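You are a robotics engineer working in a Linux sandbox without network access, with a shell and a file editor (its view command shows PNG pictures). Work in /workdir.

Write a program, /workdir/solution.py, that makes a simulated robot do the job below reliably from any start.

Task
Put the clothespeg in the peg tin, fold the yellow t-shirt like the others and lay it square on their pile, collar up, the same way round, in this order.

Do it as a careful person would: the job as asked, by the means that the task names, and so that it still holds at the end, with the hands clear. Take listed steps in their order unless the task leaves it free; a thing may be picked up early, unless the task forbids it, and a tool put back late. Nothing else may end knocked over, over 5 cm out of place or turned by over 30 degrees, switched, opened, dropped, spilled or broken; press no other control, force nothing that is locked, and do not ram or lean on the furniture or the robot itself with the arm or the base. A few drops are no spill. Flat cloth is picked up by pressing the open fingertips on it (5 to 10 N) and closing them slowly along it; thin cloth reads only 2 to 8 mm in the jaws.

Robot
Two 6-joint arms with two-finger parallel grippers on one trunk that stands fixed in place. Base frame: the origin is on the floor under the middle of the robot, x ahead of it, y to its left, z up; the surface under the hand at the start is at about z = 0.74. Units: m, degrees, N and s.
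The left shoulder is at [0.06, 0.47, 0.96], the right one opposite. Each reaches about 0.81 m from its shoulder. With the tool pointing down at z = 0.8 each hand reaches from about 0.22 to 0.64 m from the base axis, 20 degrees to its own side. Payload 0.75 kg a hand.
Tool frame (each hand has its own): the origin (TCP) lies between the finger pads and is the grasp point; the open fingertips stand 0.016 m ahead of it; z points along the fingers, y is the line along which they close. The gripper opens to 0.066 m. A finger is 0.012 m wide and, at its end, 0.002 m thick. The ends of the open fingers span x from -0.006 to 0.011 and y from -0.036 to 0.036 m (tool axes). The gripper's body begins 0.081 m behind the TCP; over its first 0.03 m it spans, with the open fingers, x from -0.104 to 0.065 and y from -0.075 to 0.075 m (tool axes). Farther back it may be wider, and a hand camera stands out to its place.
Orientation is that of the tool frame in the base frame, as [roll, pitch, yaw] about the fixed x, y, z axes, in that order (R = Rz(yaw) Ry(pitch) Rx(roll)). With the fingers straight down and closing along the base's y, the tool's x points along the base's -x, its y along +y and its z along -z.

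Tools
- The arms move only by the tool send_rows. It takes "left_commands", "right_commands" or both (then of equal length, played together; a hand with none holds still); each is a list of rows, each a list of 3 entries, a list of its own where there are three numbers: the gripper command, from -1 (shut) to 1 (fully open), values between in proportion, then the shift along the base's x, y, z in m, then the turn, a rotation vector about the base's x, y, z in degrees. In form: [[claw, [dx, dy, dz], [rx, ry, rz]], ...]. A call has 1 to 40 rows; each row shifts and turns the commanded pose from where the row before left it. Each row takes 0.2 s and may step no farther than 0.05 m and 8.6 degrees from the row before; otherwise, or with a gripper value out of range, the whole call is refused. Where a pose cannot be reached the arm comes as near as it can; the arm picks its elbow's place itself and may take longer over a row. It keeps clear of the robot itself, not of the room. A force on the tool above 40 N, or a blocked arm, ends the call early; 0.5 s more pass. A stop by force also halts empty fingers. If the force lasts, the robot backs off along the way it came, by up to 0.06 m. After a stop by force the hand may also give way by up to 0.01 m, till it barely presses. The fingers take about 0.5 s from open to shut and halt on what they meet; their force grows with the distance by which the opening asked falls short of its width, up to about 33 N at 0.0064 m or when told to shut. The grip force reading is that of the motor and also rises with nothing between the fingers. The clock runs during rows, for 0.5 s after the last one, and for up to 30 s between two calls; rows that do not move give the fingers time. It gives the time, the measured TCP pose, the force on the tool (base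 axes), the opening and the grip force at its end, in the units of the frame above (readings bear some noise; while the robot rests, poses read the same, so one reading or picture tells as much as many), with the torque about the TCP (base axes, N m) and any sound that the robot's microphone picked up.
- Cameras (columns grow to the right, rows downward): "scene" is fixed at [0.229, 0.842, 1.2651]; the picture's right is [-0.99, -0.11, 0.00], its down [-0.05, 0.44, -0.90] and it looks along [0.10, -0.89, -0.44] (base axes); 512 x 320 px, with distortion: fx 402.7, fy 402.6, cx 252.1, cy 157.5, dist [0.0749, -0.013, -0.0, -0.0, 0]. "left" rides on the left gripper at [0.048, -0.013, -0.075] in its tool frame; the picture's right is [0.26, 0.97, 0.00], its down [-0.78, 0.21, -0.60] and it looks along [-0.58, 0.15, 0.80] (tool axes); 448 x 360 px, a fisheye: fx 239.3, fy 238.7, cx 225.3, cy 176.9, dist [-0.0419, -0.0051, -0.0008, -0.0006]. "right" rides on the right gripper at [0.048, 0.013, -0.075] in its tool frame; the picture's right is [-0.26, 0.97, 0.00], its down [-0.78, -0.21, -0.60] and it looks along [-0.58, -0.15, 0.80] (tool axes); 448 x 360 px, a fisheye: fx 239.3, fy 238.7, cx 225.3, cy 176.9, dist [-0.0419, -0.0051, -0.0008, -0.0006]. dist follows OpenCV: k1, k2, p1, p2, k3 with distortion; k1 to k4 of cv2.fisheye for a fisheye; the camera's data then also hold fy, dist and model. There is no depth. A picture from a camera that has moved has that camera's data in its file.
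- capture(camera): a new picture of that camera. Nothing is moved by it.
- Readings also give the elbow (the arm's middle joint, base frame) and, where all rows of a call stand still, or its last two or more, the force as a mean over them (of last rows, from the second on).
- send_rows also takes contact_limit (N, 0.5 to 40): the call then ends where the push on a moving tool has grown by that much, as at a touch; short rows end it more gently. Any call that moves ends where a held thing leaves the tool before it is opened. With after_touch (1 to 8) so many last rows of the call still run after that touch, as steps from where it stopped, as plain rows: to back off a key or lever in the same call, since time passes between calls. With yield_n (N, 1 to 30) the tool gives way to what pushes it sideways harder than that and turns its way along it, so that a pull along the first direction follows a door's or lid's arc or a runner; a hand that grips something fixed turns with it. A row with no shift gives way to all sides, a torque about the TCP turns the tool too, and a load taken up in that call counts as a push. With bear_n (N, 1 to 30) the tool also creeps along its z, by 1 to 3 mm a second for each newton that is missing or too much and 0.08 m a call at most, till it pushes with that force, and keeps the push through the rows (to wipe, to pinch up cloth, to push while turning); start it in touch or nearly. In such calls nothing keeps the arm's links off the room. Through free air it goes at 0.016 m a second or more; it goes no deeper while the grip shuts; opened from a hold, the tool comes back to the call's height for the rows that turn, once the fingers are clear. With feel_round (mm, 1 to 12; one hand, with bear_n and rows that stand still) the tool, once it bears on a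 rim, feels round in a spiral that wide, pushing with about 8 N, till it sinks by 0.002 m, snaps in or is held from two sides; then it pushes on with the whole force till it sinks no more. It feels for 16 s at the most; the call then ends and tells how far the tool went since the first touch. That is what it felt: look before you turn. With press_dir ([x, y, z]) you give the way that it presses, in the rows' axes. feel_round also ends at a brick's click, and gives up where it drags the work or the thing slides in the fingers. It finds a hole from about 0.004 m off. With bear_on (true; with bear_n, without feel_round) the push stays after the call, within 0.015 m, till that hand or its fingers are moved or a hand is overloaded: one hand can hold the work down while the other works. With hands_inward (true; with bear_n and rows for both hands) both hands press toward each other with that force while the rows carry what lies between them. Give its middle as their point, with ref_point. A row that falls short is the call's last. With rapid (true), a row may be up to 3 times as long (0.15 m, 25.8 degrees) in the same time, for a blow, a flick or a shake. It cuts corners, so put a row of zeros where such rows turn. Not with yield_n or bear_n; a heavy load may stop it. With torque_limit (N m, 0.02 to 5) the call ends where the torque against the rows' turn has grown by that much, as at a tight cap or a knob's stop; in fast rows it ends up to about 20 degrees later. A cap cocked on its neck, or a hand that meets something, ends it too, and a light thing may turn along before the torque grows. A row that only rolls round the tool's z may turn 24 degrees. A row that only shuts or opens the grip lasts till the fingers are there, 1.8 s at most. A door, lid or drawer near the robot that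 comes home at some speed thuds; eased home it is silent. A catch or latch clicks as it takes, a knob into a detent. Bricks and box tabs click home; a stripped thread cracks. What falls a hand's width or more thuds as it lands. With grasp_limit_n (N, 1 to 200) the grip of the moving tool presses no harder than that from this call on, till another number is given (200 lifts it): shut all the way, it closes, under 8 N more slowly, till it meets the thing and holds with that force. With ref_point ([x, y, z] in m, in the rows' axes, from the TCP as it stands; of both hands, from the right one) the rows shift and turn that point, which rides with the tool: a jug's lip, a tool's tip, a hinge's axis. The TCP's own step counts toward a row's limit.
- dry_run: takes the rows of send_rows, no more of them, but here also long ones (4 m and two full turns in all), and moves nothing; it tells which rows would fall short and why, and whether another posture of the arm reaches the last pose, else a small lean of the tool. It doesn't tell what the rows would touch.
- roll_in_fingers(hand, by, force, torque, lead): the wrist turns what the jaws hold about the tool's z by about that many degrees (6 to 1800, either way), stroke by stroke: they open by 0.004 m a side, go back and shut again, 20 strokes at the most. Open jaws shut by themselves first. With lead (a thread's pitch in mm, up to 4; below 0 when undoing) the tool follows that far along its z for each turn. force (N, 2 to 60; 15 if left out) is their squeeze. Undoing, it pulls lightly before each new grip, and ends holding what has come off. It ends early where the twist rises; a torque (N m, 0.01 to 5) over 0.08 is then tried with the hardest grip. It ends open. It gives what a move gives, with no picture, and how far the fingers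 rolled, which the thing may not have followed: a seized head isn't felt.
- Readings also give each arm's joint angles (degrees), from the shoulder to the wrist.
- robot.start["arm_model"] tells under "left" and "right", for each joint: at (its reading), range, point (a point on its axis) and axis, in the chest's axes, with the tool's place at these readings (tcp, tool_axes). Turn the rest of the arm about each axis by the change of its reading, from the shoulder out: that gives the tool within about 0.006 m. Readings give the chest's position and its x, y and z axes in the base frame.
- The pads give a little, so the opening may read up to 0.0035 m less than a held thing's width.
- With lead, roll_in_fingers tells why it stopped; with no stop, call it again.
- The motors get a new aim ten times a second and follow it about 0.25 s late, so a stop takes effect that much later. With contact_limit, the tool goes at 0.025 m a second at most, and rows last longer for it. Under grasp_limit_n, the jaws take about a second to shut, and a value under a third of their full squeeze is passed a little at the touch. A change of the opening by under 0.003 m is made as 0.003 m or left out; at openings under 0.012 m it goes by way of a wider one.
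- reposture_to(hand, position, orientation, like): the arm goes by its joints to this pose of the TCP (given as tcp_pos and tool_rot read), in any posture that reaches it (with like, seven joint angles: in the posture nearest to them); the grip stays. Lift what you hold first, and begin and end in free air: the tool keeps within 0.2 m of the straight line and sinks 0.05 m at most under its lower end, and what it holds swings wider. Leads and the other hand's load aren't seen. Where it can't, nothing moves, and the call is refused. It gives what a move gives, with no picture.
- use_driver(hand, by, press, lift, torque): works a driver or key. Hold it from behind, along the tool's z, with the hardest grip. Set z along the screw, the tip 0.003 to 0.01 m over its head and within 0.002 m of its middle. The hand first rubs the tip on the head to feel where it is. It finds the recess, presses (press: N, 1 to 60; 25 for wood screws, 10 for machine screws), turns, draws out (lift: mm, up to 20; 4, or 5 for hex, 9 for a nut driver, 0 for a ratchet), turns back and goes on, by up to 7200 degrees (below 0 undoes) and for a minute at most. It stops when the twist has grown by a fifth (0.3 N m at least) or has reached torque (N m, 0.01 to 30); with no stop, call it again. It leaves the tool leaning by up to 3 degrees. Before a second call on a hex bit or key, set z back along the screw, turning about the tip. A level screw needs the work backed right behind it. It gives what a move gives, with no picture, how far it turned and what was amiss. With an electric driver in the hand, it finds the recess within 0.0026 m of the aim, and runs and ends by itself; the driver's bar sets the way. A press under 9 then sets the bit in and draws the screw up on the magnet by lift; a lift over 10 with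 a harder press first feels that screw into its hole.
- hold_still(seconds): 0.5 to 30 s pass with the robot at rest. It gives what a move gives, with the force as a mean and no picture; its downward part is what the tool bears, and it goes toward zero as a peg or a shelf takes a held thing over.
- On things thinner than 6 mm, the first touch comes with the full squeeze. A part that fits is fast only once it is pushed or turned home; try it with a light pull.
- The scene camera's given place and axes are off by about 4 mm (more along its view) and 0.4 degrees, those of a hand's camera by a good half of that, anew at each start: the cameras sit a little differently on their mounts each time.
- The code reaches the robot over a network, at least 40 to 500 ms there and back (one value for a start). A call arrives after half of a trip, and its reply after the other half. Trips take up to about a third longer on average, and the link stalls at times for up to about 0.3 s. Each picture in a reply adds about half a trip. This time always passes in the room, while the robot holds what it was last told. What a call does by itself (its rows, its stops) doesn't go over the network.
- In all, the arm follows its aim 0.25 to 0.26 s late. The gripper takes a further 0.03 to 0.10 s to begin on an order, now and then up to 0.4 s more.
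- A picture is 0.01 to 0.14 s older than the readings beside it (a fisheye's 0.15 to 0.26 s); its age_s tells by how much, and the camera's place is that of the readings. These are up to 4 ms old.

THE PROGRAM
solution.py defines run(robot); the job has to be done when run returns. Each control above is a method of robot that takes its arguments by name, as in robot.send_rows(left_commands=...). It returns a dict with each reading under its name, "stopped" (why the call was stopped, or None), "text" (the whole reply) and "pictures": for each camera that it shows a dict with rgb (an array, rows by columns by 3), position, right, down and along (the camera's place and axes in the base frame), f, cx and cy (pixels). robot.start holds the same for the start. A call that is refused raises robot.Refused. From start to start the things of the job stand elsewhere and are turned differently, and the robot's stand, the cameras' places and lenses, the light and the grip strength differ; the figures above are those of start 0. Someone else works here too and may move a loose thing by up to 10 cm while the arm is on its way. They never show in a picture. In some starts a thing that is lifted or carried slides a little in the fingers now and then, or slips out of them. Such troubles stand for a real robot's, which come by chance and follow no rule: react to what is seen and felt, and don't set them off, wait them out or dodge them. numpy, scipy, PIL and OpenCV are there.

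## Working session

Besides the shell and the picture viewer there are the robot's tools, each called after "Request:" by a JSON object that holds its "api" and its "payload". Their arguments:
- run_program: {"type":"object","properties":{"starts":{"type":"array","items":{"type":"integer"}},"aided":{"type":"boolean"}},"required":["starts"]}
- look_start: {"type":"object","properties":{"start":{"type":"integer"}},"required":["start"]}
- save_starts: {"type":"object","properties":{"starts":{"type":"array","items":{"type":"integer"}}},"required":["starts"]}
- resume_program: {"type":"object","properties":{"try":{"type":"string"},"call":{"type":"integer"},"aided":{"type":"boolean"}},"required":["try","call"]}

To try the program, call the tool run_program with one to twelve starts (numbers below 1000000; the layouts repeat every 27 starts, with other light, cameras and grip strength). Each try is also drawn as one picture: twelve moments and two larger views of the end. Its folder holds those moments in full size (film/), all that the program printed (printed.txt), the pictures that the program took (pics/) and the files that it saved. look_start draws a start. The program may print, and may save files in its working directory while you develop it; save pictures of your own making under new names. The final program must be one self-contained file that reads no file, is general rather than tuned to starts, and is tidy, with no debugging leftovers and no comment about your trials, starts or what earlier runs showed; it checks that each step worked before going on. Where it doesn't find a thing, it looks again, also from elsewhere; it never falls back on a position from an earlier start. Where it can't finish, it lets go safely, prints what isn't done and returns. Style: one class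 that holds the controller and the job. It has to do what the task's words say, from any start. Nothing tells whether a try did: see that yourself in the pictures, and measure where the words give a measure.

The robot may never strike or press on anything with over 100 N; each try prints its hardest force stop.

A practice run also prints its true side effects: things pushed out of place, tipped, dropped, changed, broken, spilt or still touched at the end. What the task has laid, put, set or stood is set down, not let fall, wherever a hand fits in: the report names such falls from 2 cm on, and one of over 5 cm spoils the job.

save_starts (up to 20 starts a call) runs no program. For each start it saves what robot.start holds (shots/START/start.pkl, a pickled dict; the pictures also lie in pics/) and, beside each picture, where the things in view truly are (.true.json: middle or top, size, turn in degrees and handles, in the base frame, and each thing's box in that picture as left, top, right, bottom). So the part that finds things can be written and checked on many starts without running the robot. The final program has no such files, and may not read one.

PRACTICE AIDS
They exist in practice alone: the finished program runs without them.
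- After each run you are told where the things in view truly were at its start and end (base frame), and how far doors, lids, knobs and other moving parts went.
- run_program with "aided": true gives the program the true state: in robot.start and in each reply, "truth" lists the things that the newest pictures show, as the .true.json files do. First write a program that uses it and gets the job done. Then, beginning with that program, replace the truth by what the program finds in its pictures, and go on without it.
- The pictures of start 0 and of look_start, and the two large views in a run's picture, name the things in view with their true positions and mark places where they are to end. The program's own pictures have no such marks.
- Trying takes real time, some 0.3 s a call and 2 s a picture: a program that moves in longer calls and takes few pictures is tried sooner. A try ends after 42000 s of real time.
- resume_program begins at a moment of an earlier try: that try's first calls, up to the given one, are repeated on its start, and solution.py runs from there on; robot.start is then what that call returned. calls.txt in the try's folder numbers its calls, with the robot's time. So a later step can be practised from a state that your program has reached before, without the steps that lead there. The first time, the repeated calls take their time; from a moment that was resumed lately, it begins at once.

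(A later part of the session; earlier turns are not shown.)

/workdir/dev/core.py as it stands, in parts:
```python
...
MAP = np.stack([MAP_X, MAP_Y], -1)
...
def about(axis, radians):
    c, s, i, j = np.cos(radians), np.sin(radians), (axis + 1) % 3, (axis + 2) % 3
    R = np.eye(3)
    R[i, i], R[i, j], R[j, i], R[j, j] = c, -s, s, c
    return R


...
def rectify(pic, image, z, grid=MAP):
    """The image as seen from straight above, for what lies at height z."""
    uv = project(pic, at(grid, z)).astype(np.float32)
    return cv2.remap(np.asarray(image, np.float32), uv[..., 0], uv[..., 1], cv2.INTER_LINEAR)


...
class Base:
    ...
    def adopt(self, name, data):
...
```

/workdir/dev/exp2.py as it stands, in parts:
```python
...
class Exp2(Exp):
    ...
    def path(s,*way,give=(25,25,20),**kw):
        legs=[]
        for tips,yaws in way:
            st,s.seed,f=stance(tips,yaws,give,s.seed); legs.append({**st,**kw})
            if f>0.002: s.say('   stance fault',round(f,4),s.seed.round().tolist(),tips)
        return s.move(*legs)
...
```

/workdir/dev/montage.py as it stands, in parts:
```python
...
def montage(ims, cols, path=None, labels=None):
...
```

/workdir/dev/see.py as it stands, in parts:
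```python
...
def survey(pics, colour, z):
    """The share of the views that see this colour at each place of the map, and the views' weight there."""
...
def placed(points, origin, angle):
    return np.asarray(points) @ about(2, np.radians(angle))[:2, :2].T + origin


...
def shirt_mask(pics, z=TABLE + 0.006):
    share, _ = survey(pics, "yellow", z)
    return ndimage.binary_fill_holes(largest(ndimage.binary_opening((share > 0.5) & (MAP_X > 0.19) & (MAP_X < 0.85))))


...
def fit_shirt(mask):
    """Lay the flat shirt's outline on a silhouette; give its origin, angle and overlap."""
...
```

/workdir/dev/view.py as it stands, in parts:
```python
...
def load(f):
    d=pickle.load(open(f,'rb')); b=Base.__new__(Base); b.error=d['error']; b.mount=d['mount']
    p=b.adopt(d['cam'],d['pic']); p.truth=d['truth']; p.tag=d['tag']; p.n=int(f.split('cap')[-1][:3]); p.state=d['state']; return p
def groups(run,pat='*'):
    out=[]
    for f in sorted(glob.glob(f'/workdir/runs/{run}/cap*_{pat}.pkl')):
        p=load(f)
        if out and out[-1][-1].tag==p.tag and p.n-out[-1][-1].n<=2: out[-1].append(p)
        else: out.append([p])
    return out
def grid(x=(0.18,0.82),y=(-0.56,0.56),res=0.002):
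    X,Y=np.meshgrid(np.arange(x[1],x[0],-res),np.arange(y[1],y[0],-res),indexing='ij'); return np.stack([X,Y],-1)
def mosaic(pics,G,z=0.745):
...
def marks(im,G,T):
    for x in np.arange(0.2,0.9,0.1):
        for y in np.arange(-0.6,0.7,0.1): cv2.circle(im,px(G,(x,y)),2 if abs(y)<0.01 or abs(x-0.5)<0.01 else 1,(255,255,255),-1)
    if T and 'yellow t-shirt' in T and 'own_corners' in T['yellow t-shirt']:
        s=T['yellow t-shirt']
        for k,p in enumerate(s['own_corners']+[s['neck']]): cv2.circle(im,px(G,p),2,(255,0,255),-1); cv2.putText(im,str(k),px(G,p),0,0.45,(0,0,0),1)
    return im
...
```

View /workdir/dev/out/m.png

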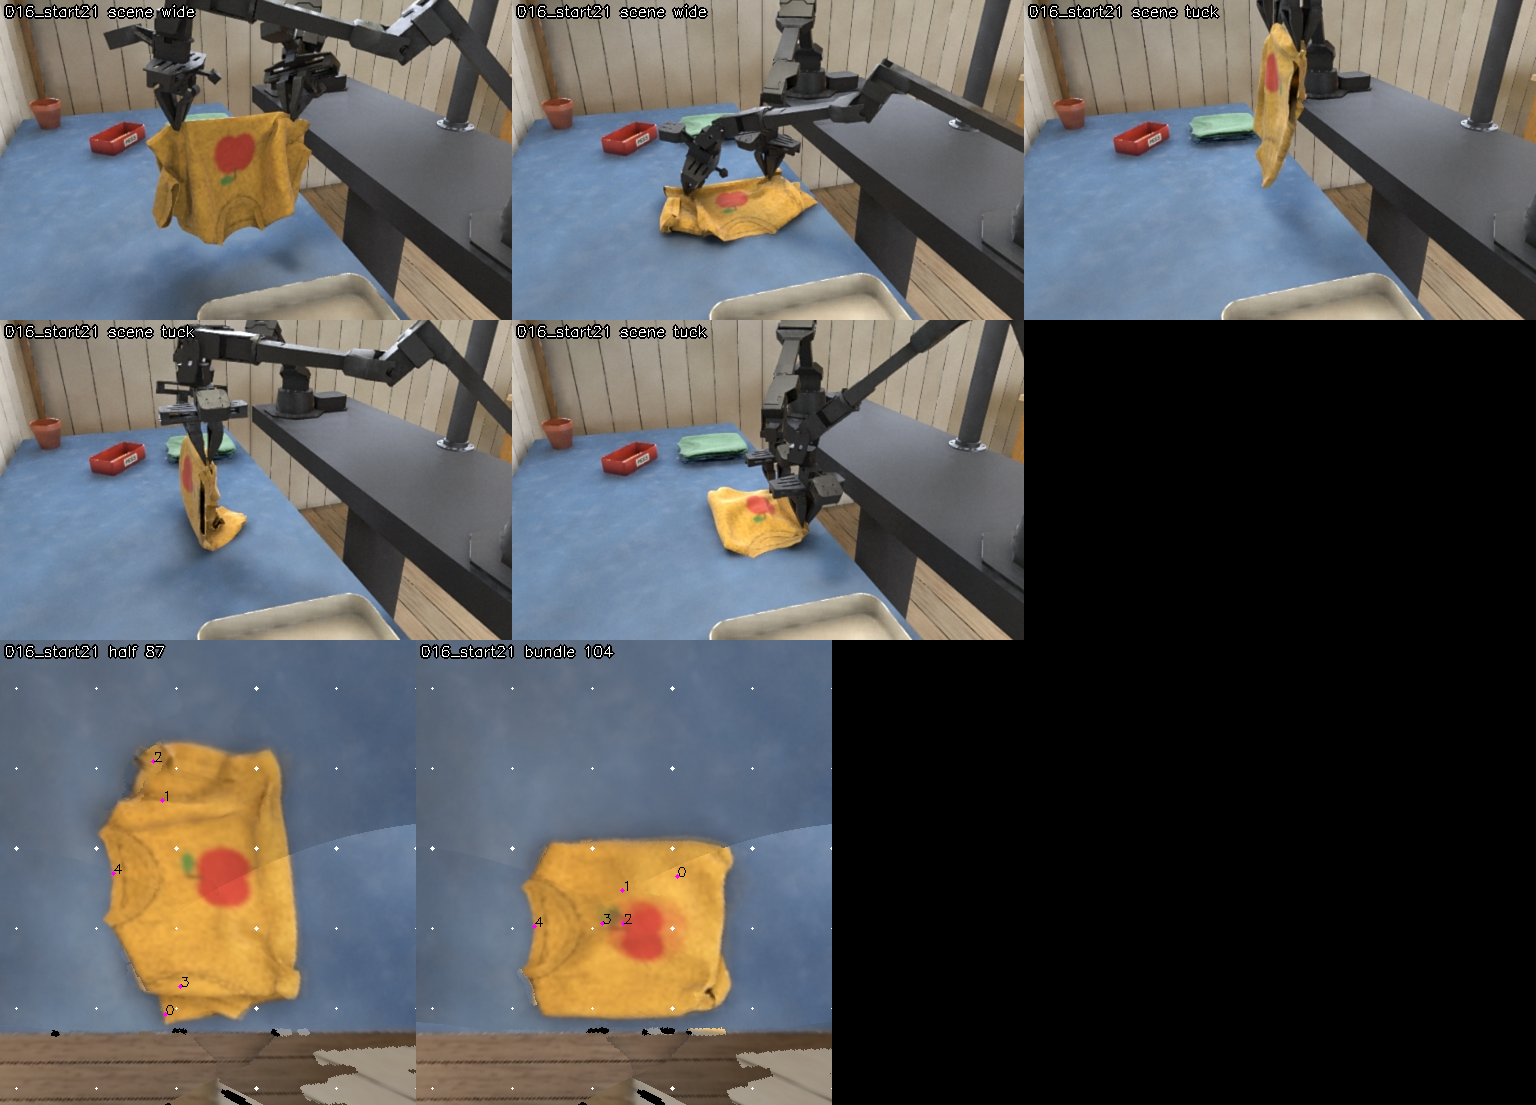

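```bash
cd /workdir; for r in runs/*; do echo $r $(ls $r | grep cap | sed 's/cap[0-9]*_[a-z]*_//; s/.pkl//' | uniq | tr '\n' ' '); done; python3 dev/view.py 3 007_start22,007_start24,007_start4,008_start19,008_start21,008_start7,011_start1,011_start10,011_start12 diag "(0.2,0.76),(-0.35,0.45),0.0016"
```

```text
runs/002_start1
runs/004_start0
runs/005_start2
runs/005_start21
runs/005_start8
runs/006_start0 peg tin strip1 held hangA strip2 two diag
runs/006_start1 peg tin strip1 held hangA strip2
runs/006_start12 peg tin strip1 held hangA strip2 two diag
runs/006_start2 peg tin strip1 held hangA strip2 two diag
runs/006_start21 peg tin strip1 held hangA strip2
runs/006_start7 peg tin strip1 held hangA strip2 two diag
runs/007_start22 peg tin rand hover touch hover touch hover touch hover touch hover touch hover touch empty rim
runs/007_start24 peg
runs/007_start4 peg tin rand hover touch hover touch hover touch hover touch hover touch hover touch empty rim
runs/008_start19 cal peg tray strip1 hang strip2 diag stretch flat
runs/008_start21 cal peg tray strip1 hang strip2 diag
runs/008_start7 cal peg tray strip1 hang strip2 diag stretch flat
runs/009_start19 stretch flat fold side fold side hem carry end
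runs/010_start21 stretch flat fold side fold side hem carry end
runs/011_start1 cal pile push pile push pile
runs/011_start10 cal pile push pile push pile
runs/011_start12 cal pile push pile push pile
runs/012_start21 lift flat lift drape strip
runs/013_start21 lift drape strip raise turn down bundle pile raise turn down end
runs/014_start21 raise turn down bundle
runs/015_start21 halve bundle
runs/016_start21 wide half tuck bundle
```

View /workdir/dev/out/m.png

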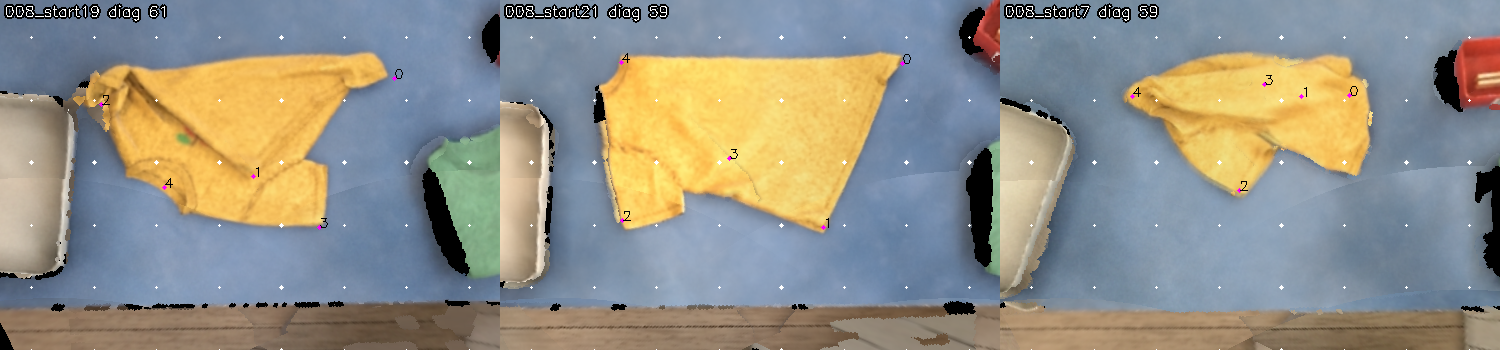

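```bash
cd /workdir; python3 dev/view.py 3 008_start19,008_start21,008_start7 strip1,strip2,flat "(0.2,0.76),(-0.35,0.45),0.0016"; cp dev/out/m.png dev/out/m2.png; python3 - <<'E'
import cv2,glob
ims=[cv2.imread(f) for f in sorted(glob.glob('/workdir/runs/006_*/film.png'))]
print([i.shape for i in ims])
E
cat dev/montage.py; python3 - <<'E'
import pickle,glob
d=pickle.load(open(sorted(glob.glob('/workdir/runs/006_start0/cap*diag*'))[0],'rb')); print(d.keys())
E
```

```text
[(1000, 1280, 3), (1000, 1280, 3), (1000, 1280, 3), (1000, 1280, 3), (1000, 1280, 3), (1000, 1280, 3)]
import cv2, numpy as np, sys
def montage(ims, cols, path=None, labels=None):
    h=max(i.shape[0] for i in ims); w=max(i.shape[1] for i in ims)
    rows=(len(ims)+cols-1)//cols
    M=np.zeros((rows*h,cols*w,3),np.uint8)
    for k,i in enumerate(ims):
        i=i.copy()
        if i.ndim==2: i=cv2.cvtColor(i,cv2.COLOR_GRAY2BGR)
        if labels is not None:
            cv2.putText(i,str(labels[k]),(4,16),cv2.FONT_HERSHEY_SIMPLEX,0.5,(0,0,0),3); cv2.putText(i,str(labels[k]),(4,16),cv2.FONT_HERSHEY_SIMPLEX,0.5,(255,255,255),1)
        M[k//cols*h:k//cols*h+i.shape[0],k%cols*w:k%cols*w+i.shape[1]]=i
    if path: cv2.imwrite(path,M)
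    return M
dict_keys(['cam', 'tag', 'pic', 'state', 'truth', 'seen'])
```

View /workdir/dev/out/m2.png

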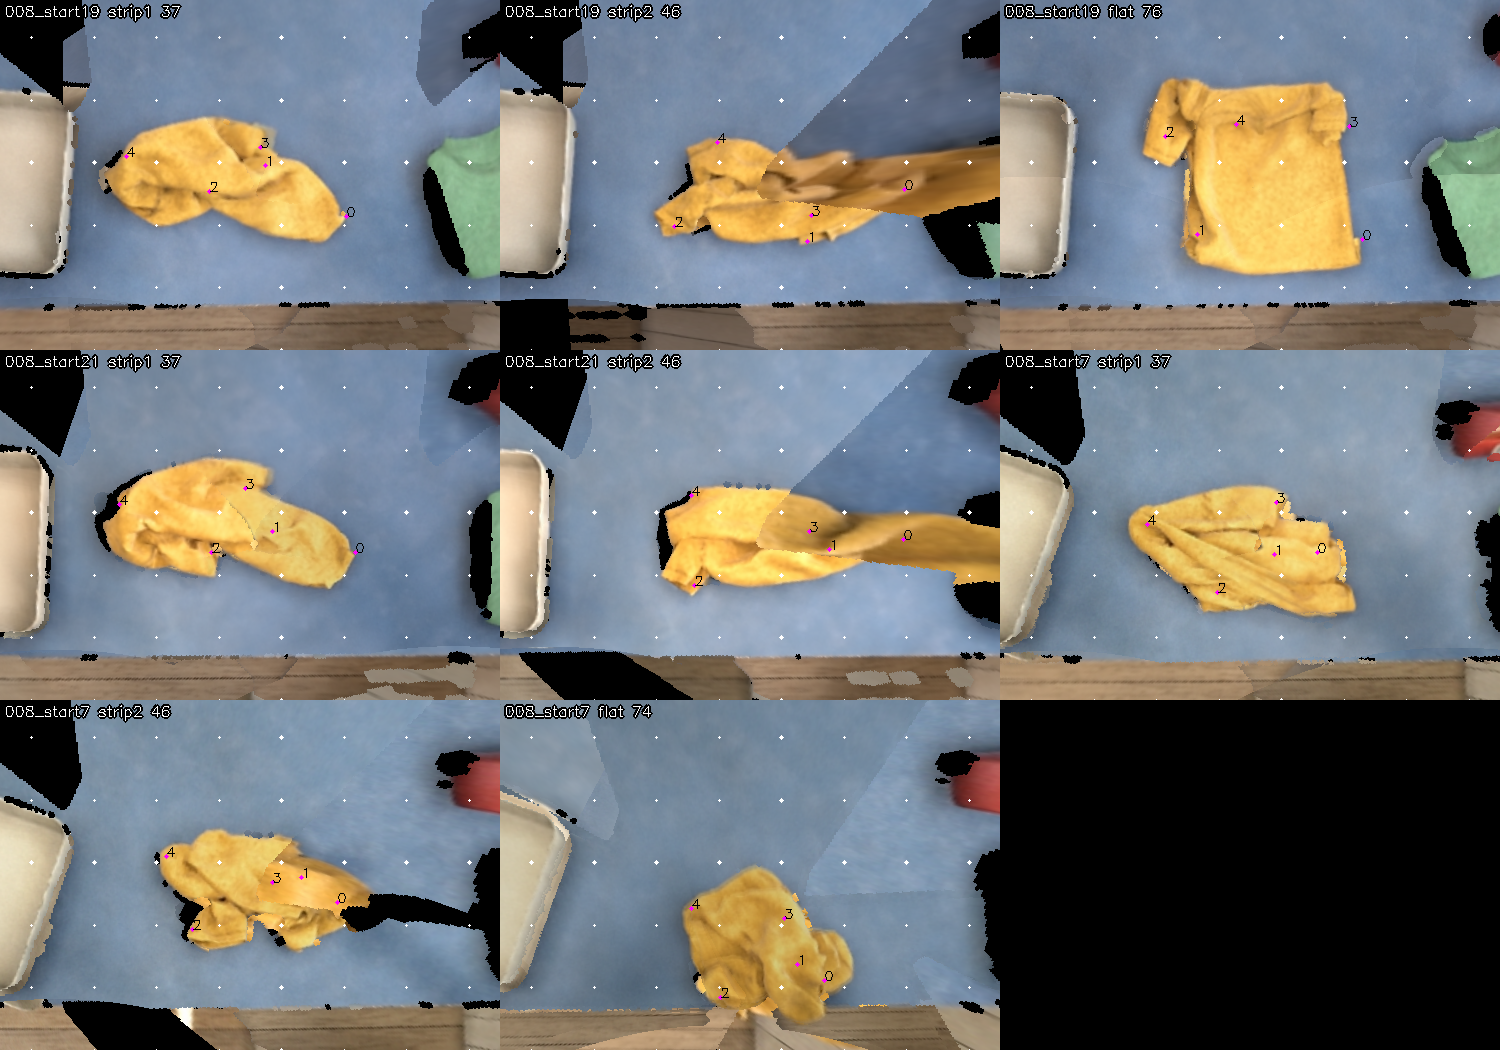

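```bash
cd /workdir; which gcc g++ cc clang; grep -h -e pile -e push runs/011_*/log.txt | cut -c1-200 | head -40; python3 - <<'E'
import json,glob,sys,pickle; sys.path.insert(0,'dev')
from see import *
from montage import montage
ims=[]
def rect(c,a,l,w): return placed(np.array([[l,w],[l,-w],[-l,-w],[-l,w]])/2,np.array(c[:2]),a)
for k in range(27):
    T={}
    for f in glob.glob(f'shots/{k}/pics/*.true.json'):
        d=json.load(open(f)); d=d if isinstance(d,list) else d.get('things',d)
        for t in d: T[t['name']]=t
    im=np.full((160,340,3),255,np.uint8); P=lambda p:np.round(np.c_[(0.8-p[:,1])/0.005,(0.95-p[:,0])/0.005]).astype(np.int32)
    for x in (0.25,0.5): cv2.polylines(im,[P(np.array([[x,-0.8],[x,0.8]]))],0,(200,200,200))
    for y in (0,0.4): cv2.polylines(im,[P(np.array([[0.2,y],[0.9,y]]))],0,(200,200,200))
    for n,t in T.items():
        if 'yellow' in n or n=='peg tin': continue
        c=t.get('centre',t.get('top')); s=t.get('size',[0.16,0.085]); cv2.polylines(im,[P(rect(c,t['yaw'],s[0],s[1]))],1,{'f':(0,150,0),'c':(0,100,200)}.get(n[0],(0,0,0)))
    ims.append(im)
    if k==0: print(T)
montage(ims,4,'dev/out/m.png',list(range(27)))
E
```

```text
#18 pile [29.2 s,6 rows,real 7]  | r [0.38,-0.416,1.08] e[1,1,4] lean 1 F[-2,-1,-1] w65.9
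   pile ([0.457, -0.416, 0.771], -26.0) ([0.461, -0.422, 0.75], -28.0)
#21 push [32.9 s,11 rows,real 8]  | r [0.441,-0.562,0.764] e[1,3,10] lean 2 F[2,1,1] w65.9
#22 push [35.6 s,10 rows,real 13]  | r [0.464,-0.385,0.764] e[-7,-3,5] lean 2 F[-2,-1,2] w65.9
#24 push [38.3 s,8 rows,real 14]  | r [0.47,-0.233,0.764] e[-2,-6,4] lean 2 F[-3,-4,2] w65.9
#25 push [39.9 s,4 rows,real 7]  | r [0.47,-0.263,0.9] e[-6,0,-10] lean 3 F[-1,0,-2] w65.9
#26 pile [43.1 s,12 rows,real 10]  | r [0.38,-0.14,1.08] e[1,-1,1] lean 1 F[-4,-4,-4] w65.9
   pile ([0.457, -0.14, 0.771], 2.0) ([0.472, -0.147, 0.75], 1.0)
#29 push [47.7 s,15 rows,real 13]  | r [0.455,-0.002,0.764] e[1,-4,4] lean 5 F[2,1,1] w65.9
#30 push [50.5 s,10 rows,real 16]  | r [0.482,-0.178,0.764] e[-6,2,-6] lean 2 F[6,5,-2] w65.9
#32 push [53.2 s,8 rows,real 16]  | r [0.505,-0.325,0.764] e[-5,4,-4] lean 3 F[5,3,-3] w65.9
#33 push [54.8 s,4 rows,real 7]  | r [0.518,-0.298,0.9] e[-5,-3,-10] lean 3 F[0,-1,-2] w65.9
#34 pile [57.2 s,8 rows,real 8]  | r [0.38,-0.412,1.08] e[2,4,0] lean 1 F[5,1,2] w65.9
   pile ([0.442, -0.412, 0.771], -32.0) ([0.456, -0.412, 0.75], -30.0)
#37 pile [60.1 s,7 rows,real 7]  | l [0.42,0.16,0.9] e[-4,4,-1] lean 10 F[-3,3,0] w65.9 | r [0.38,-0.16,0.9] e[-3,-5,2] lean 9 F[-2,-3,-1] w65.9
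over pile d0.20 every row is in reach
over pile d0.17 every row is in reach
over pile d0.15 every row is in reach
over pile d0.13 every row is in reach
over pile d0.11 every row is in reach
over pile d0.09 every row is in reach
#18 pile [23.9 s,6 rows,real 6]  | r [0.38,-0.308,1.08] e[-2,0,1] lean 0 F[-3,-1,-2] w65.9
   pile ([0.478, -0.308, 0.771], 32.0) ([0.49, -0.312, 0.75], 29.0)
#21 push [28.3 s,18 rows,real 14]  | r [0.531,-0.438,0.764] e[-2,0,7] lean 2 F[1,0,0] w65.9
#22 push [30.6 s,8 rows,real 11]  | r [0.455,-0.325,0.764] e[-4,-5,-3] lean 3 F[3,0,-2] w65.9
#24 push [32.5 s,6 rows,real 9]  | r [0.396,-0.233,0.764] e[-3,-7,-2] lean 2 F[3,0,-1] w65.9
#25 push [33.9 s,4 rows,real 4]  | r [0.396,-0.263,0.9] e[-5,-2,-6] lean 3 F[0,0,-1] w65.9
#26 pile [36.7 s,11 rows,real 8]  | r [0.38,-0.134,1.08] e[0,-1,0] lean 0 F[-4,-5,-3] w65.9
   pile ([0.43, -0.134, 0.771], -2.0) ([0.439, -0.147, 0.75], -3.0)
#29 push [40.3 s,14 rows,real 10]  | r [0.405,0.005,0.764] e[0,-3,3] lean 2 F[0,0,1] w65.9
#30 push [42.5 s,8 rows,real 12]  | r [0.399,-0.129,0.764] e[-6,1,-8] lean 3 F[3,6,-1] w65.9
#32 push [44.4 s,6 rows,real 12]  | r [0.398,-0.236,0.764] e[-4,-2,-6] lean 3 F[2,2,-3] w65.9
#33 push [45.8 s,4 rows,real 6]  | r [0.382,-0.211,0.9] e[-4,-6,-9] lean 4 F[0,0,-2] w65.9
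#34 pile [49.3 s,15 rows,real 12]  | r [0.38,-0.309,1.08] e[0,2,-5] lean 1 F[0,0,-2] w65.9
   pile ([0.48, -0.309, 0.771], 31.0) ([0.486, -0.304, 0.75], 30.0)
#37 pile [51.1 s,5 rows,real 5]  | l [0.42,0.16,0.9] e[-4,7,-5] lean 9 F[-2,3,0] w65.9 | r [0.38,-0.16,0.9] e[1,-2,5] lean 10 F[-1,-1,1] w65.9
over pile d0.20 every row is in reach
over pile d0.17 every row is in reach
over pile d0.15 every row is in reach
over pile d0.13 every row is in reach
{'clothespeg': {'name': 'clothespeg', 'centre': [0.305, 0.135, 0.748], 'size': [0.111, 0.016, 0.016], 'yaw': 12.0, 'tilt': 0, 'foot_top_z': [0.74, 0.756], 'box': [73, -9, 126, 70]}, 'yellow t-shirt': {'name': 'yellow t-shirt', 'centre': [0.44, 0.342, 0.777], 'corners': [[0.433, 0.452, 0.748], [0.34, 0.378, 0.746], [0.379, 0.266, 0.747], [0.537, 0.31, 0.784]], 'top_z': 0.85, 'own_corners': [[0.42, 0.326, 0.745], [0.442, 0.374, 0.746], [0.43, 0.432, 0.745], [0.476, 0.283, 0.745]], 'lies_open': 0.18, 'neck': [0.444, 0.368, 0.813], 'box': [155, 72, 276, 184]}, 'washing tray': {'name': 'washing tray', 'centre': [0.439, 0.35, 0.76], 'size': [0.23, 0.27, 0.04], 'yaw': -106.0, 'tilt': 0, 'foot_top_z': [0.74, 0.78], 'box': [131, 32, 320, 207]}, 'folded green t-shirt': {'name': 'folded green t-shirt', 'centre': [0.425, -0.335, 0.771], 'size': [0.189, 0.229, 0.021], 'yaw': -91.0, 'tilt': 0, 'foot_top_z': [0.761, 0.782], 'box': [-26, 107, -16, 136]}, 'folded blue t-shirt': {'name': 'folded blue t-shirt', 'centre': [0.435, -0.344, 0.75], 'size': [0.189, 0.229, 0.021], 'yaw': -93.0, 'tilt': 0, 'foot_top_z': [0.738, 0.762], 'box': [-26, 92, -9, 136]}}which: no gcc in (/usr/local/sbin:/usr/local/bin:/usr/sbin:/usr/bin:/sbin:/bin)
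which: no g++ in (/usr/local/sbin:/usr/local/bin:/usr/sbin:/usr/bin:/sbin:/bin)
which: no cc in (/usr/local/sbin:/usr/local/bin:/usr/sbin:/usr/bin:/sbin:/bin)
which: no clang in (/usr/local/sbin:/usr/local/bin:/usr/sbin:/usr/bin:/sbin:/bin)
```

View /workdir/dev/out/m.png

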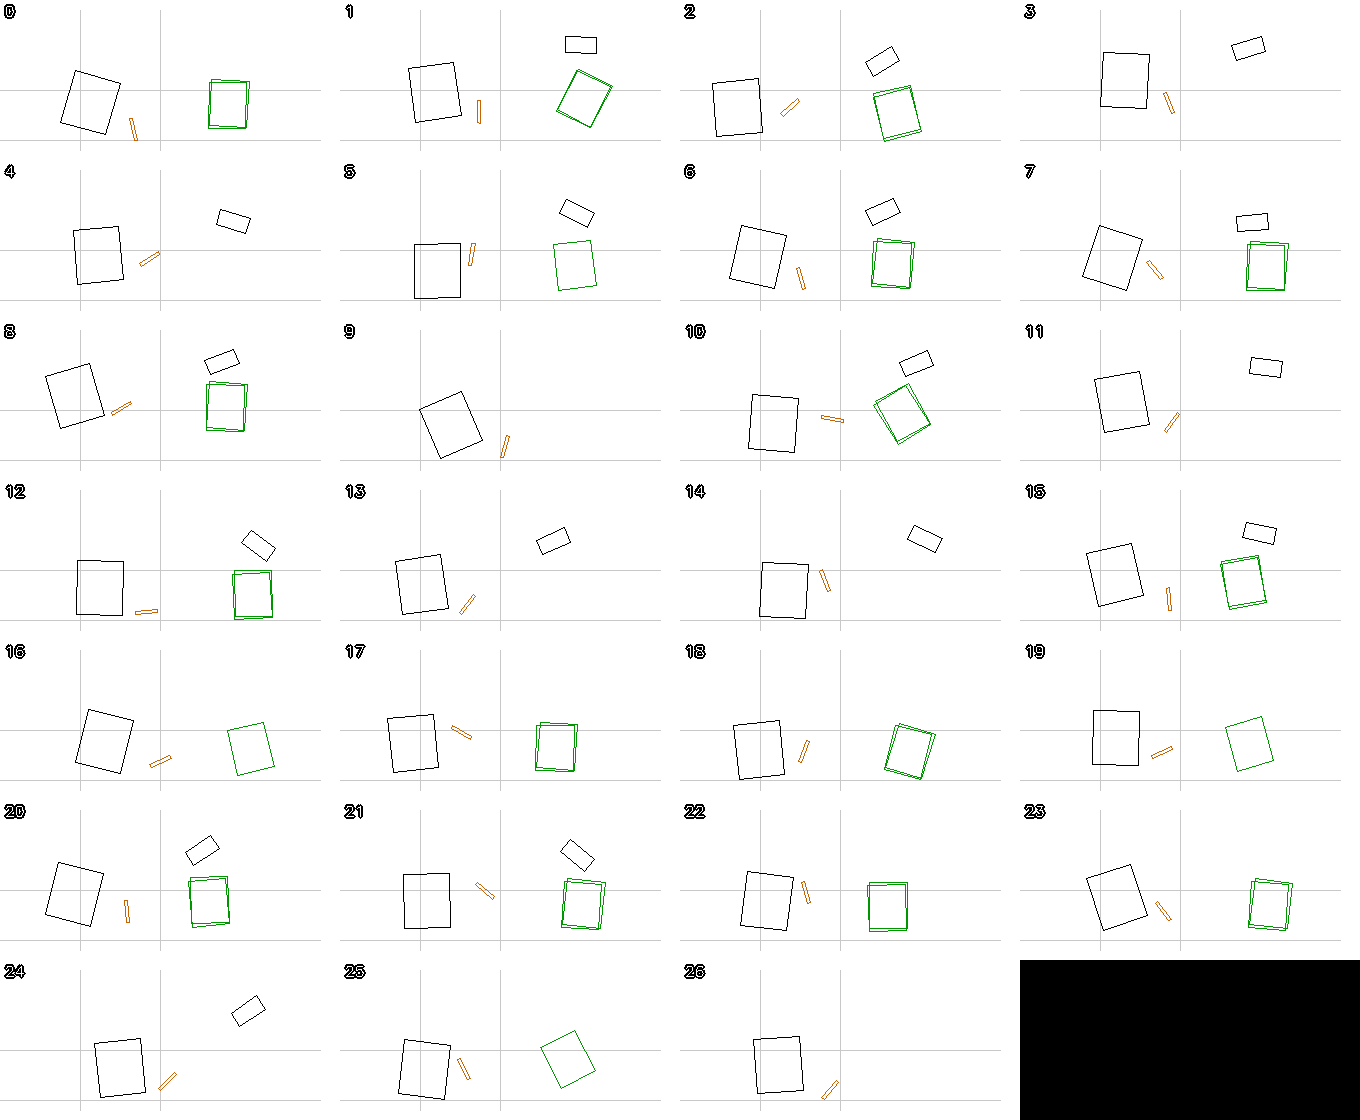

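```bash
cd /workdir; cat > dev/t.py <<'E'
from view import *; from see import *
ims=[]
G=grid((0.1,1.0),(-0.85,0.9),0.0025)
for run in ('008_start19','008_start7','011_start1','011_start10'):
    fs=sorted(glob.glob(f'/workdir/runs/{run}/cap*.pkl')); last=pickle.load(open(fs[-1],'rb')); pics=[]
    for f in fs:
        d=pickle.load(open(f,'rb'))
        if d['tag']!='cal': continue
        b=Base.__new__(Base); b.error=last['error']; b.mount=d['mount']; pics.append(b.adopt(d['cam'],d['pic']))
    ims.append(marks(mosaic(pics,G),G,None))
montage(ims,2,'/workdir/dev/out/m.png'); cv2.imwrite('/workdir/dev/out/m2.png',montage([p.rgb[...,::-1] for p in pics],4))
E
python3 dev/t.py
```

```text
(no output)
```

View /workdir/dev/out/m.png

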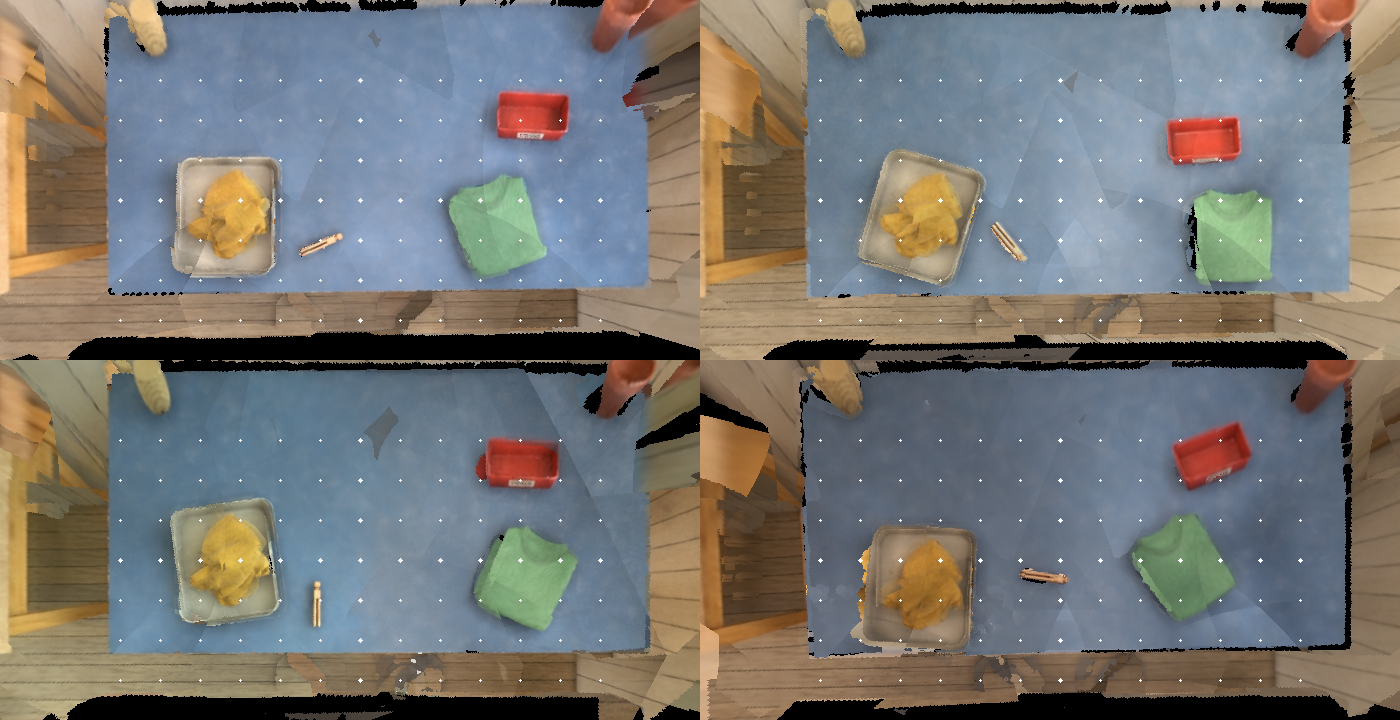

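View /workdir/dev/out/m2.png

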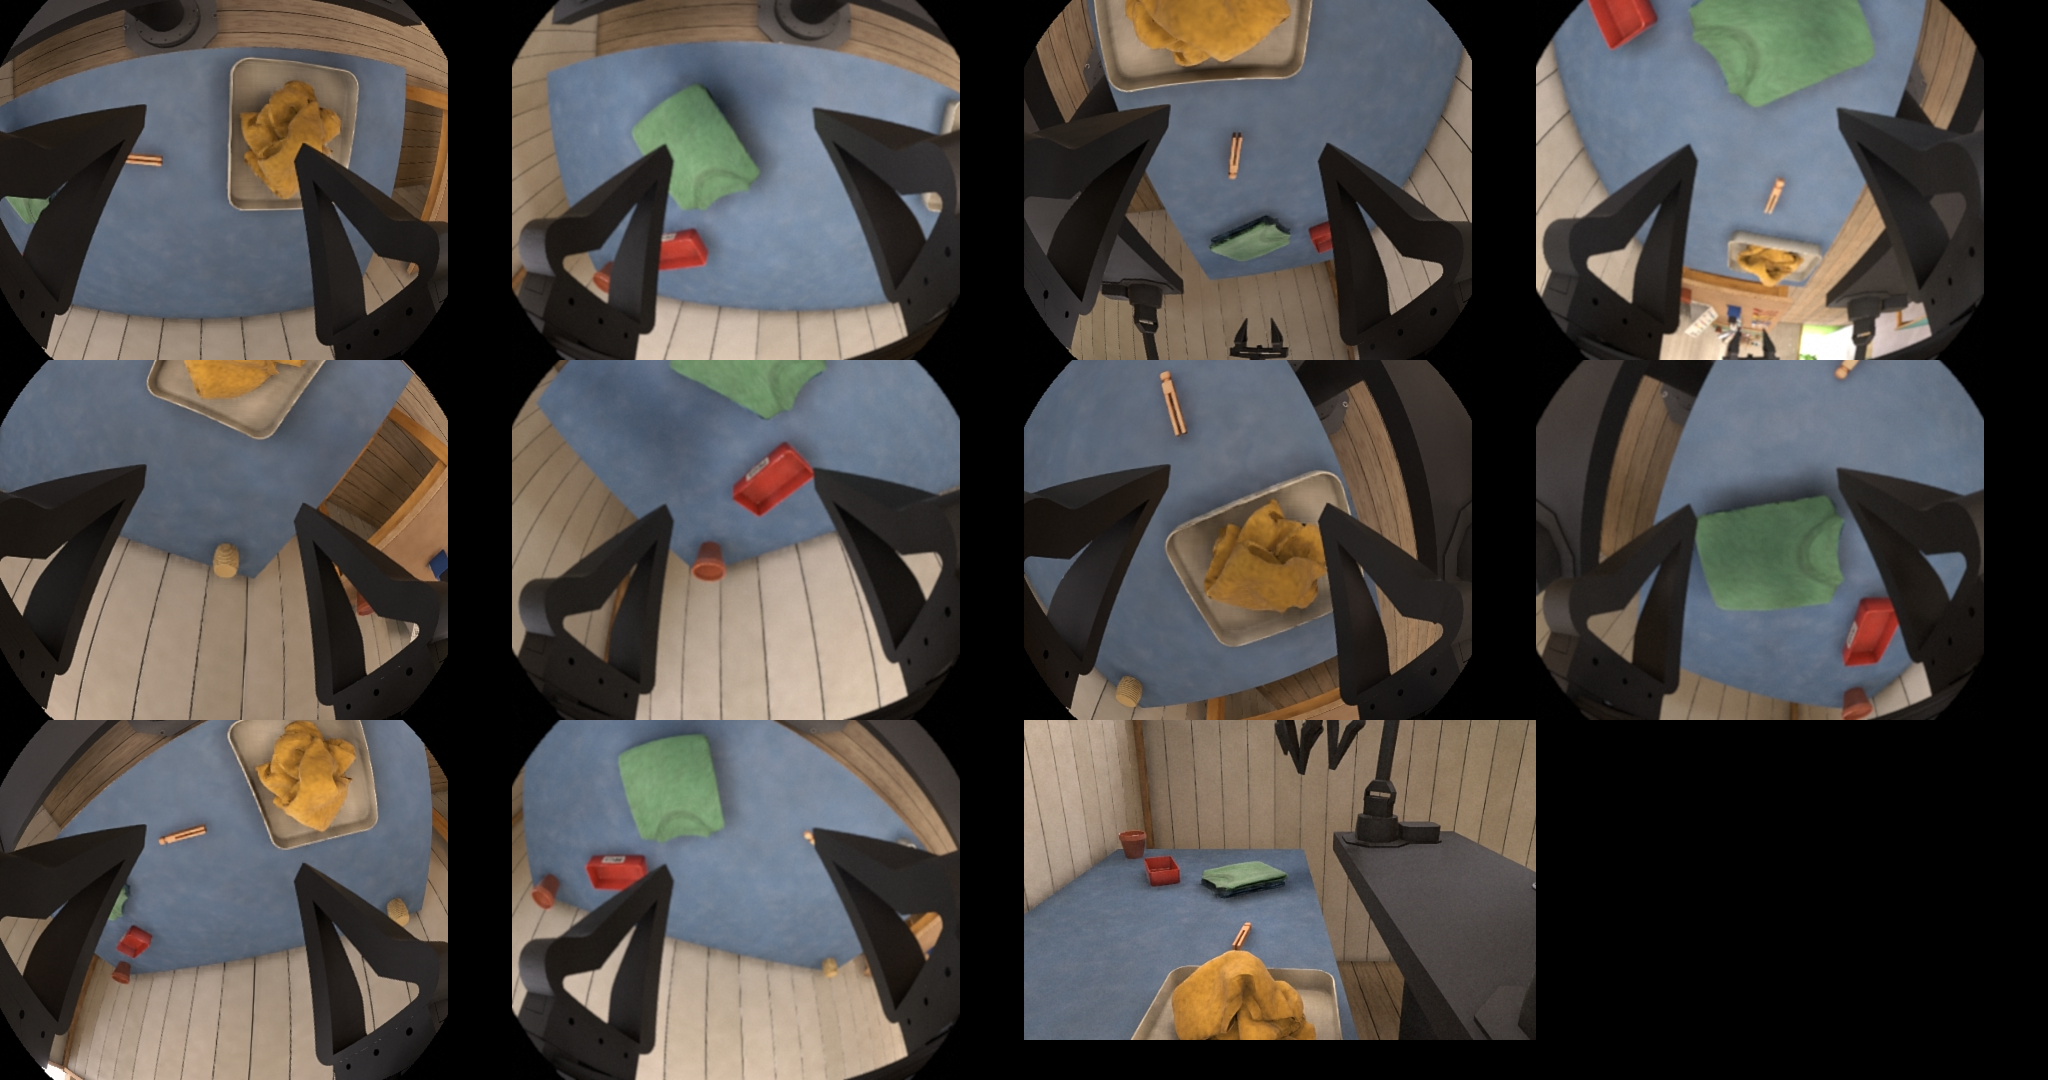

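```bash
cd /workdir; cat > dev/t.py <<'E'
from view import *; from see import *
ims=[]
for run in ('011_start1','011_start10','011_start12'):
    for f in sorted(glob.glob(f'/workdir/runs/{run}/cap*right_pile.pkl'))[:2]:
        p=load(f); g=p.truth['folded green t-shirt']
        U,V=np.meshgrid(np.arange(0.15,-0.15,-0.00075),np.arange(0.15,-0.15,-0.00075),indexing='ij')
        G=placed(np.stack([U,V],-1),np.array(g['centre'][:2]),g['yaw']+90)
        im=rectify(p,p.rgb,0.778,G).astype(np.uint8)[...,::-1].copy()
        H=np.array([[0.097,0],[0.1145,0.055],[0.085,0.0945],[-0.1145,0.0945]]); P=np.r_[H,H[:0:-1]*[1,-1]]
        cv2.polylines(im,[np.round((0.15-P[:,::-1])/0.00075).astype(np.int32)],1,(0,0,255)); ims.append(im)
montage(ims,3,'/workdir/dev/out/m.png')
E
python3 dev/t.py; ls runs/016_start21 | head -30; head -5 runs/016_start21/calls.txt; ls runs/016_start21/pics | head
```

```text
bundle.sav
calls.txt
cap001_right_.pkl
cap077_scene_wide.pkl
cap079_scene_wide.pkl
cap082_left_half.pkl
cap083_right_half.pkl
cap085_left_half.pkl
cap086_right_half.pkl
cap087_scene_half.pkl
cap092_scene_tuck.pkl
cap094_scene_tuck.pkl
cap096_scene_tuck.pkl
cap099_left_bundle.pkl
cap100_right_bundle.pkl
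cap102_left_bundle.pkl
cap103_right_bundle.pkl
cap104_scene_bundle.pkl
film
film.png
half.sav
log.txt
pics
printed.txt
solution.py
1 1.4 s send_rows
2 1.8 s capture
3 2.4 s capture
4 6.0 s send_rows
5 6.3 s capture
093_left.json
093_left.png
094_right.json
094_right.png
099_scene.json
099_scene.png
101_scene.json
101_scene.png
104_left.json
104_left.png
```

View /workdir/dev/out/m.png

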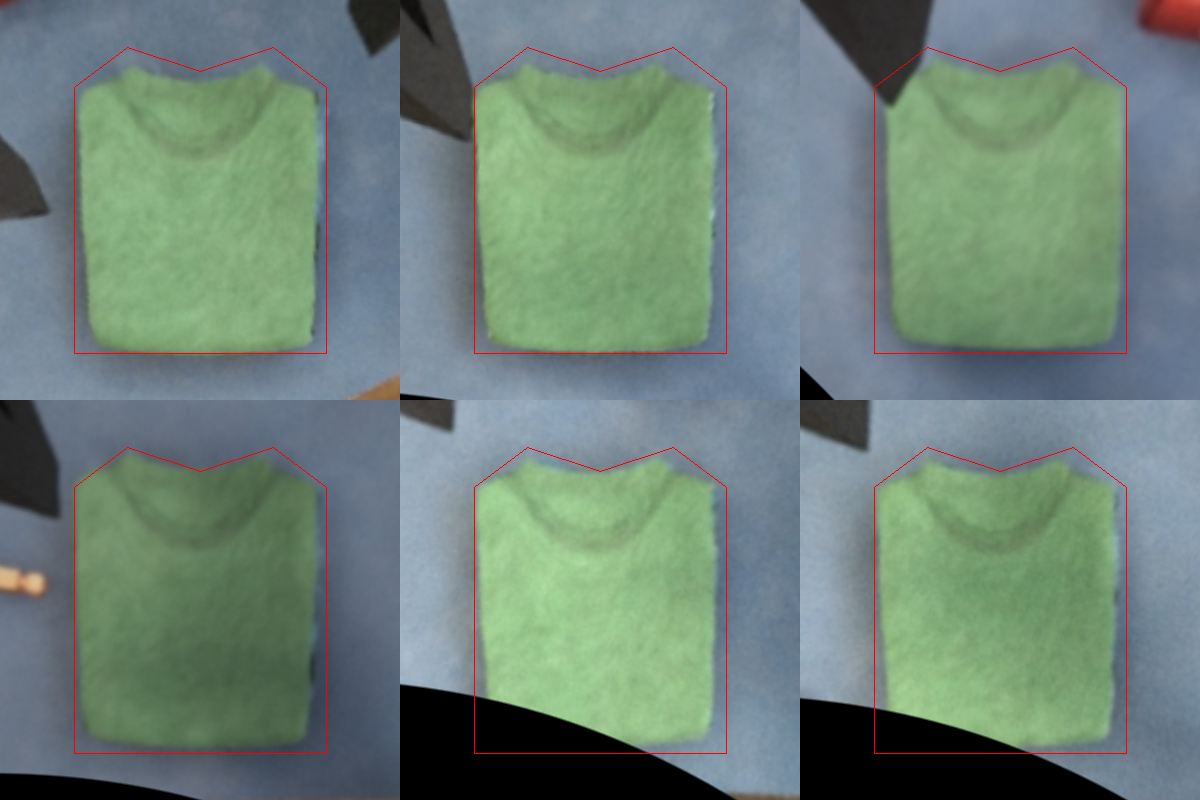

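```bash
cd /workdir; grep -h "heap\|hang\|lay \|spread\|stretch\|gap\|tray" runs/008_start19/log.txt runs/008_start21/log.txt | cut -c1-200 | head -60; cat > dev/t.py <<'E'
from view import *; from see import *
g=groups('012_start21','flat')[0]; m=shirt_mask(g); o,a,iou=fit_shirt(m); r=(survey(g,'red',0.745)[0]>0.5)&m
print(o,a,iou,r.sum(),((MAP[r].mean(0)-o)@about(2,np.radians(a))[:2,:2]))
E
python3 dev/t.py
```

```text
#29 tray [49.6 s,9 rows,real 7]  | l [0.328,0.323,0.88] e[1,1,3] lean 1 F[0,0,2] w39.8 | r [0.33,-0.33,1.02] e[3,1,4] lean 1 F[3,2,1] w26.7
#30 tray [53.9 s,13 rows,real 118]  | l [0.328,0.483,0.94] e[-4,0,-6] lean 3 F[0,1,-2] w39.9
#32 heap [57.4 s,12 rows,real 16]  | l [0.474,0.457,0.95] e[-4,1,-2] lean 1 F[-4,1,-1] w65.9
#33 heap [68.7 s,39 rows,real 511]  | l [0.5,0.24,0.92] e[-5,2,-16] lean 2 F[1,0,-2] w65.9
#40 hang [80.4 s,16 rows,real 172]  | l [0.3,0.42,1.05] e[4,0,2] lean 25 F[2,0,2] w65.9 | r [0.42,0.07,1.3] e[9,7,-22] lean 75 F[0,0,-3] w4.2
#43 lay [84.6 s,13 rows,real 130]  | r [0.47,-0.18,0.903] e[-2,-2,-10] lean 2 F[5,5,-1] w4.2
#49 spread [95.3 s,10 rows,real 73]  | l [0.42,0.24,1.1] e[2,-3,-11] lean 2 F[-2,2,-3] w6.2 | r [0.42,-0.16,1.1] e[3,-2,0] lean 1 F[-5,-3,-5] w4.2
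#50 stretch [96.4 s,1 rows,real 16]  | l [0.42,0.26,1.1] e[6,-5,-9] lean 1 F[6,-4,3] w6.2 | r [0.42,-0.18,1.1] e[4,6,-6] lean 1 F[6,6,3] w4.3
   gap 0.429 of 0.440 pull 10.4
#51 stretch [97.4 s,1 rows,real 14]  | l [0.42,0.272,1.1] e[4,-8,-9] lean 1 F[6,-6,2] w6.2 | r [0.42,-0.192,1.1] e[2,8,-5] lean 1 F[5,6,3] w4.3
   gap 0.450 of 0.465 pull 11.7
#52 stretch [98.4 s,1 rows,real 17]  | l [0.42,0.285,1.1] e[2,-12,-8] lean 1 F[6,-6,3] w6.2 | r [0.42,-0.205,1.1] e[0,11,-4] lean 1 F[6,8,3] w4.3
   gap 0.468 of 0.490 pull 13.0
#53 lay [101.6 s,12 rows,real 55]  | l [0.62,0.275,0.795] e[-10,-7,-10] lean 2 F[-9,1,0] w6.2 | r [0.62,-0.195,0.795] e[-10,5,-3] lean 8 F[-7,-2,1] w4.3
#54 lay [103.4 s,4 rows,real 27]  | l [0.62,0.275,0.895] e[-3,2,-24] lean 2 F[2,-1,-2] w48.9 | r [0.62,-0.195,0.895] e[-4,0,-22] lean 10 F[0,0,-1] w49.1
#65 stretch [117.8 s,1 rows,real 12]  | l [0.44,0.144,1.17] e[5,-5,-13] lean 16 F[-1,1,-4] w3.4 | r [0.44,-0.064,1.17] e[2,4,-13] lean 29 F[0,1,-1] w2.8
   gap 0.199 of 0.208 pull -0.8
#66 stretch [118.8 s,1 rows,real 12]  | l [0.44,0.157,1.17] e[5,-8,-13] lean 15 F[7,-6,4] w3.4 | r [0.44,-0.077,1.17] e[2,5,-10] lean 27 F[5,6,3] w2.8
   gap 0.220 of 0.233 pull 12.3
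#68 lay [123.3 s,16 rows,real 57]  | l [0.61,0.152,0.78] e[-6,0,-8] lean 11 F[-9,4,1] w3.4 | r [0.61,-0.072,0.78] e[-5,-2,-3] lean 24 F[-6,-4,1] w2.8
#69 lay [125.2 s,4 rows,real 24]  | l [0.61,0.152,0.88] e[-3,1,-25] lean 14 F[10,-6,0] w49.1 | r [0.61,-0.072,0.88] e[-5,-3,-26] lean 25 F[-1,-1,-3] w49.7
#29 tray [56.1 s,9 rows,real 7]  | l [0.316,0.364,0.88] e[0,-1,6] lean 1 F[0,-1,2] w39.5 | r [0.33,-0.33,1.02] e[5,1,1] lean 1 F[3,1,1] w26.0
#30 tray [60.4 s,13 rows,real 128]  | l [0.316,0.524,0.94] e[-3,-3,-5] lean 3 F[1,0,-3] w40.0
#32 heap [64.0 s,11 rows,real 11]  | l [0.459,0.501,0.95] e[-4,0,-1] lean 1 F[-4,0,-1] w66.1
#33 heap [75.0 s,40 rows,real 493]  | l [0.5,0.24,0.92] e[-4,2,-17] lean 2 F[1,0,-2] w65.8
#40 hang [87.7 s,16 rows,real 174]  | l [0.3,0.42,1.05] e[2,-2,2] lean 25 F[2,-1,1] w65.8 | r [0.42,0.07,1.3] e[12,10,-24] lean 75 F[1,1,-2] w3.4
#43 lay [92.5 s,13 rows,real 131]  | r [0.47,-0.18,0.923] e[0,1,-10] lean 2 F[6,4,0] w3.4
#49 spread [104.7 s,13 rows,real 71]  | l [0.42,0.24,1.1] e[2,-6,-12] lean 2 F[1,-1,-2] w3.4 | r [0.42,-0.16,1.1] e[2,2,0] lean 1 F[-6,-4,-4] w3.4
#50 stretch [105.7 s,1 rows,real 12]  | l [0.42,0.26,1.1] e[3,-10,-7] lean 1 F[6,-6,2] w3.4 | r [0.42,-0.18,1.1] e[0,11,-8] lean 1 F[7,9,4] w3.4
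   gap 0.419 of 0.440 pull 14.6
#51 lay [109.2 s,12 rows,real 53]  | l [0.62,0.25,0.795] e[-5,-6,-6] lean 2 F[2,-2,1] w3.4 | r [0.62,-0.17,0.795] e[-7,4,-5] lean 11 F[-9,-4,1] w3.4
#52 lay [111.8 s,4 rows,real 35]  | l [0.62,0.25,0.895] e[-4,-1,-25] lean 4 F[2,-1,-2] w49.0 | r [0.62,-0.17,0.895] e[-5,2,-25] lean 14 F[0,-1,-2] w49.8
[ 0.49805991 -0.18048632] 89.69878181478589 0.9160846912759117 196 [ 0.2770885  -0.00123849]
```

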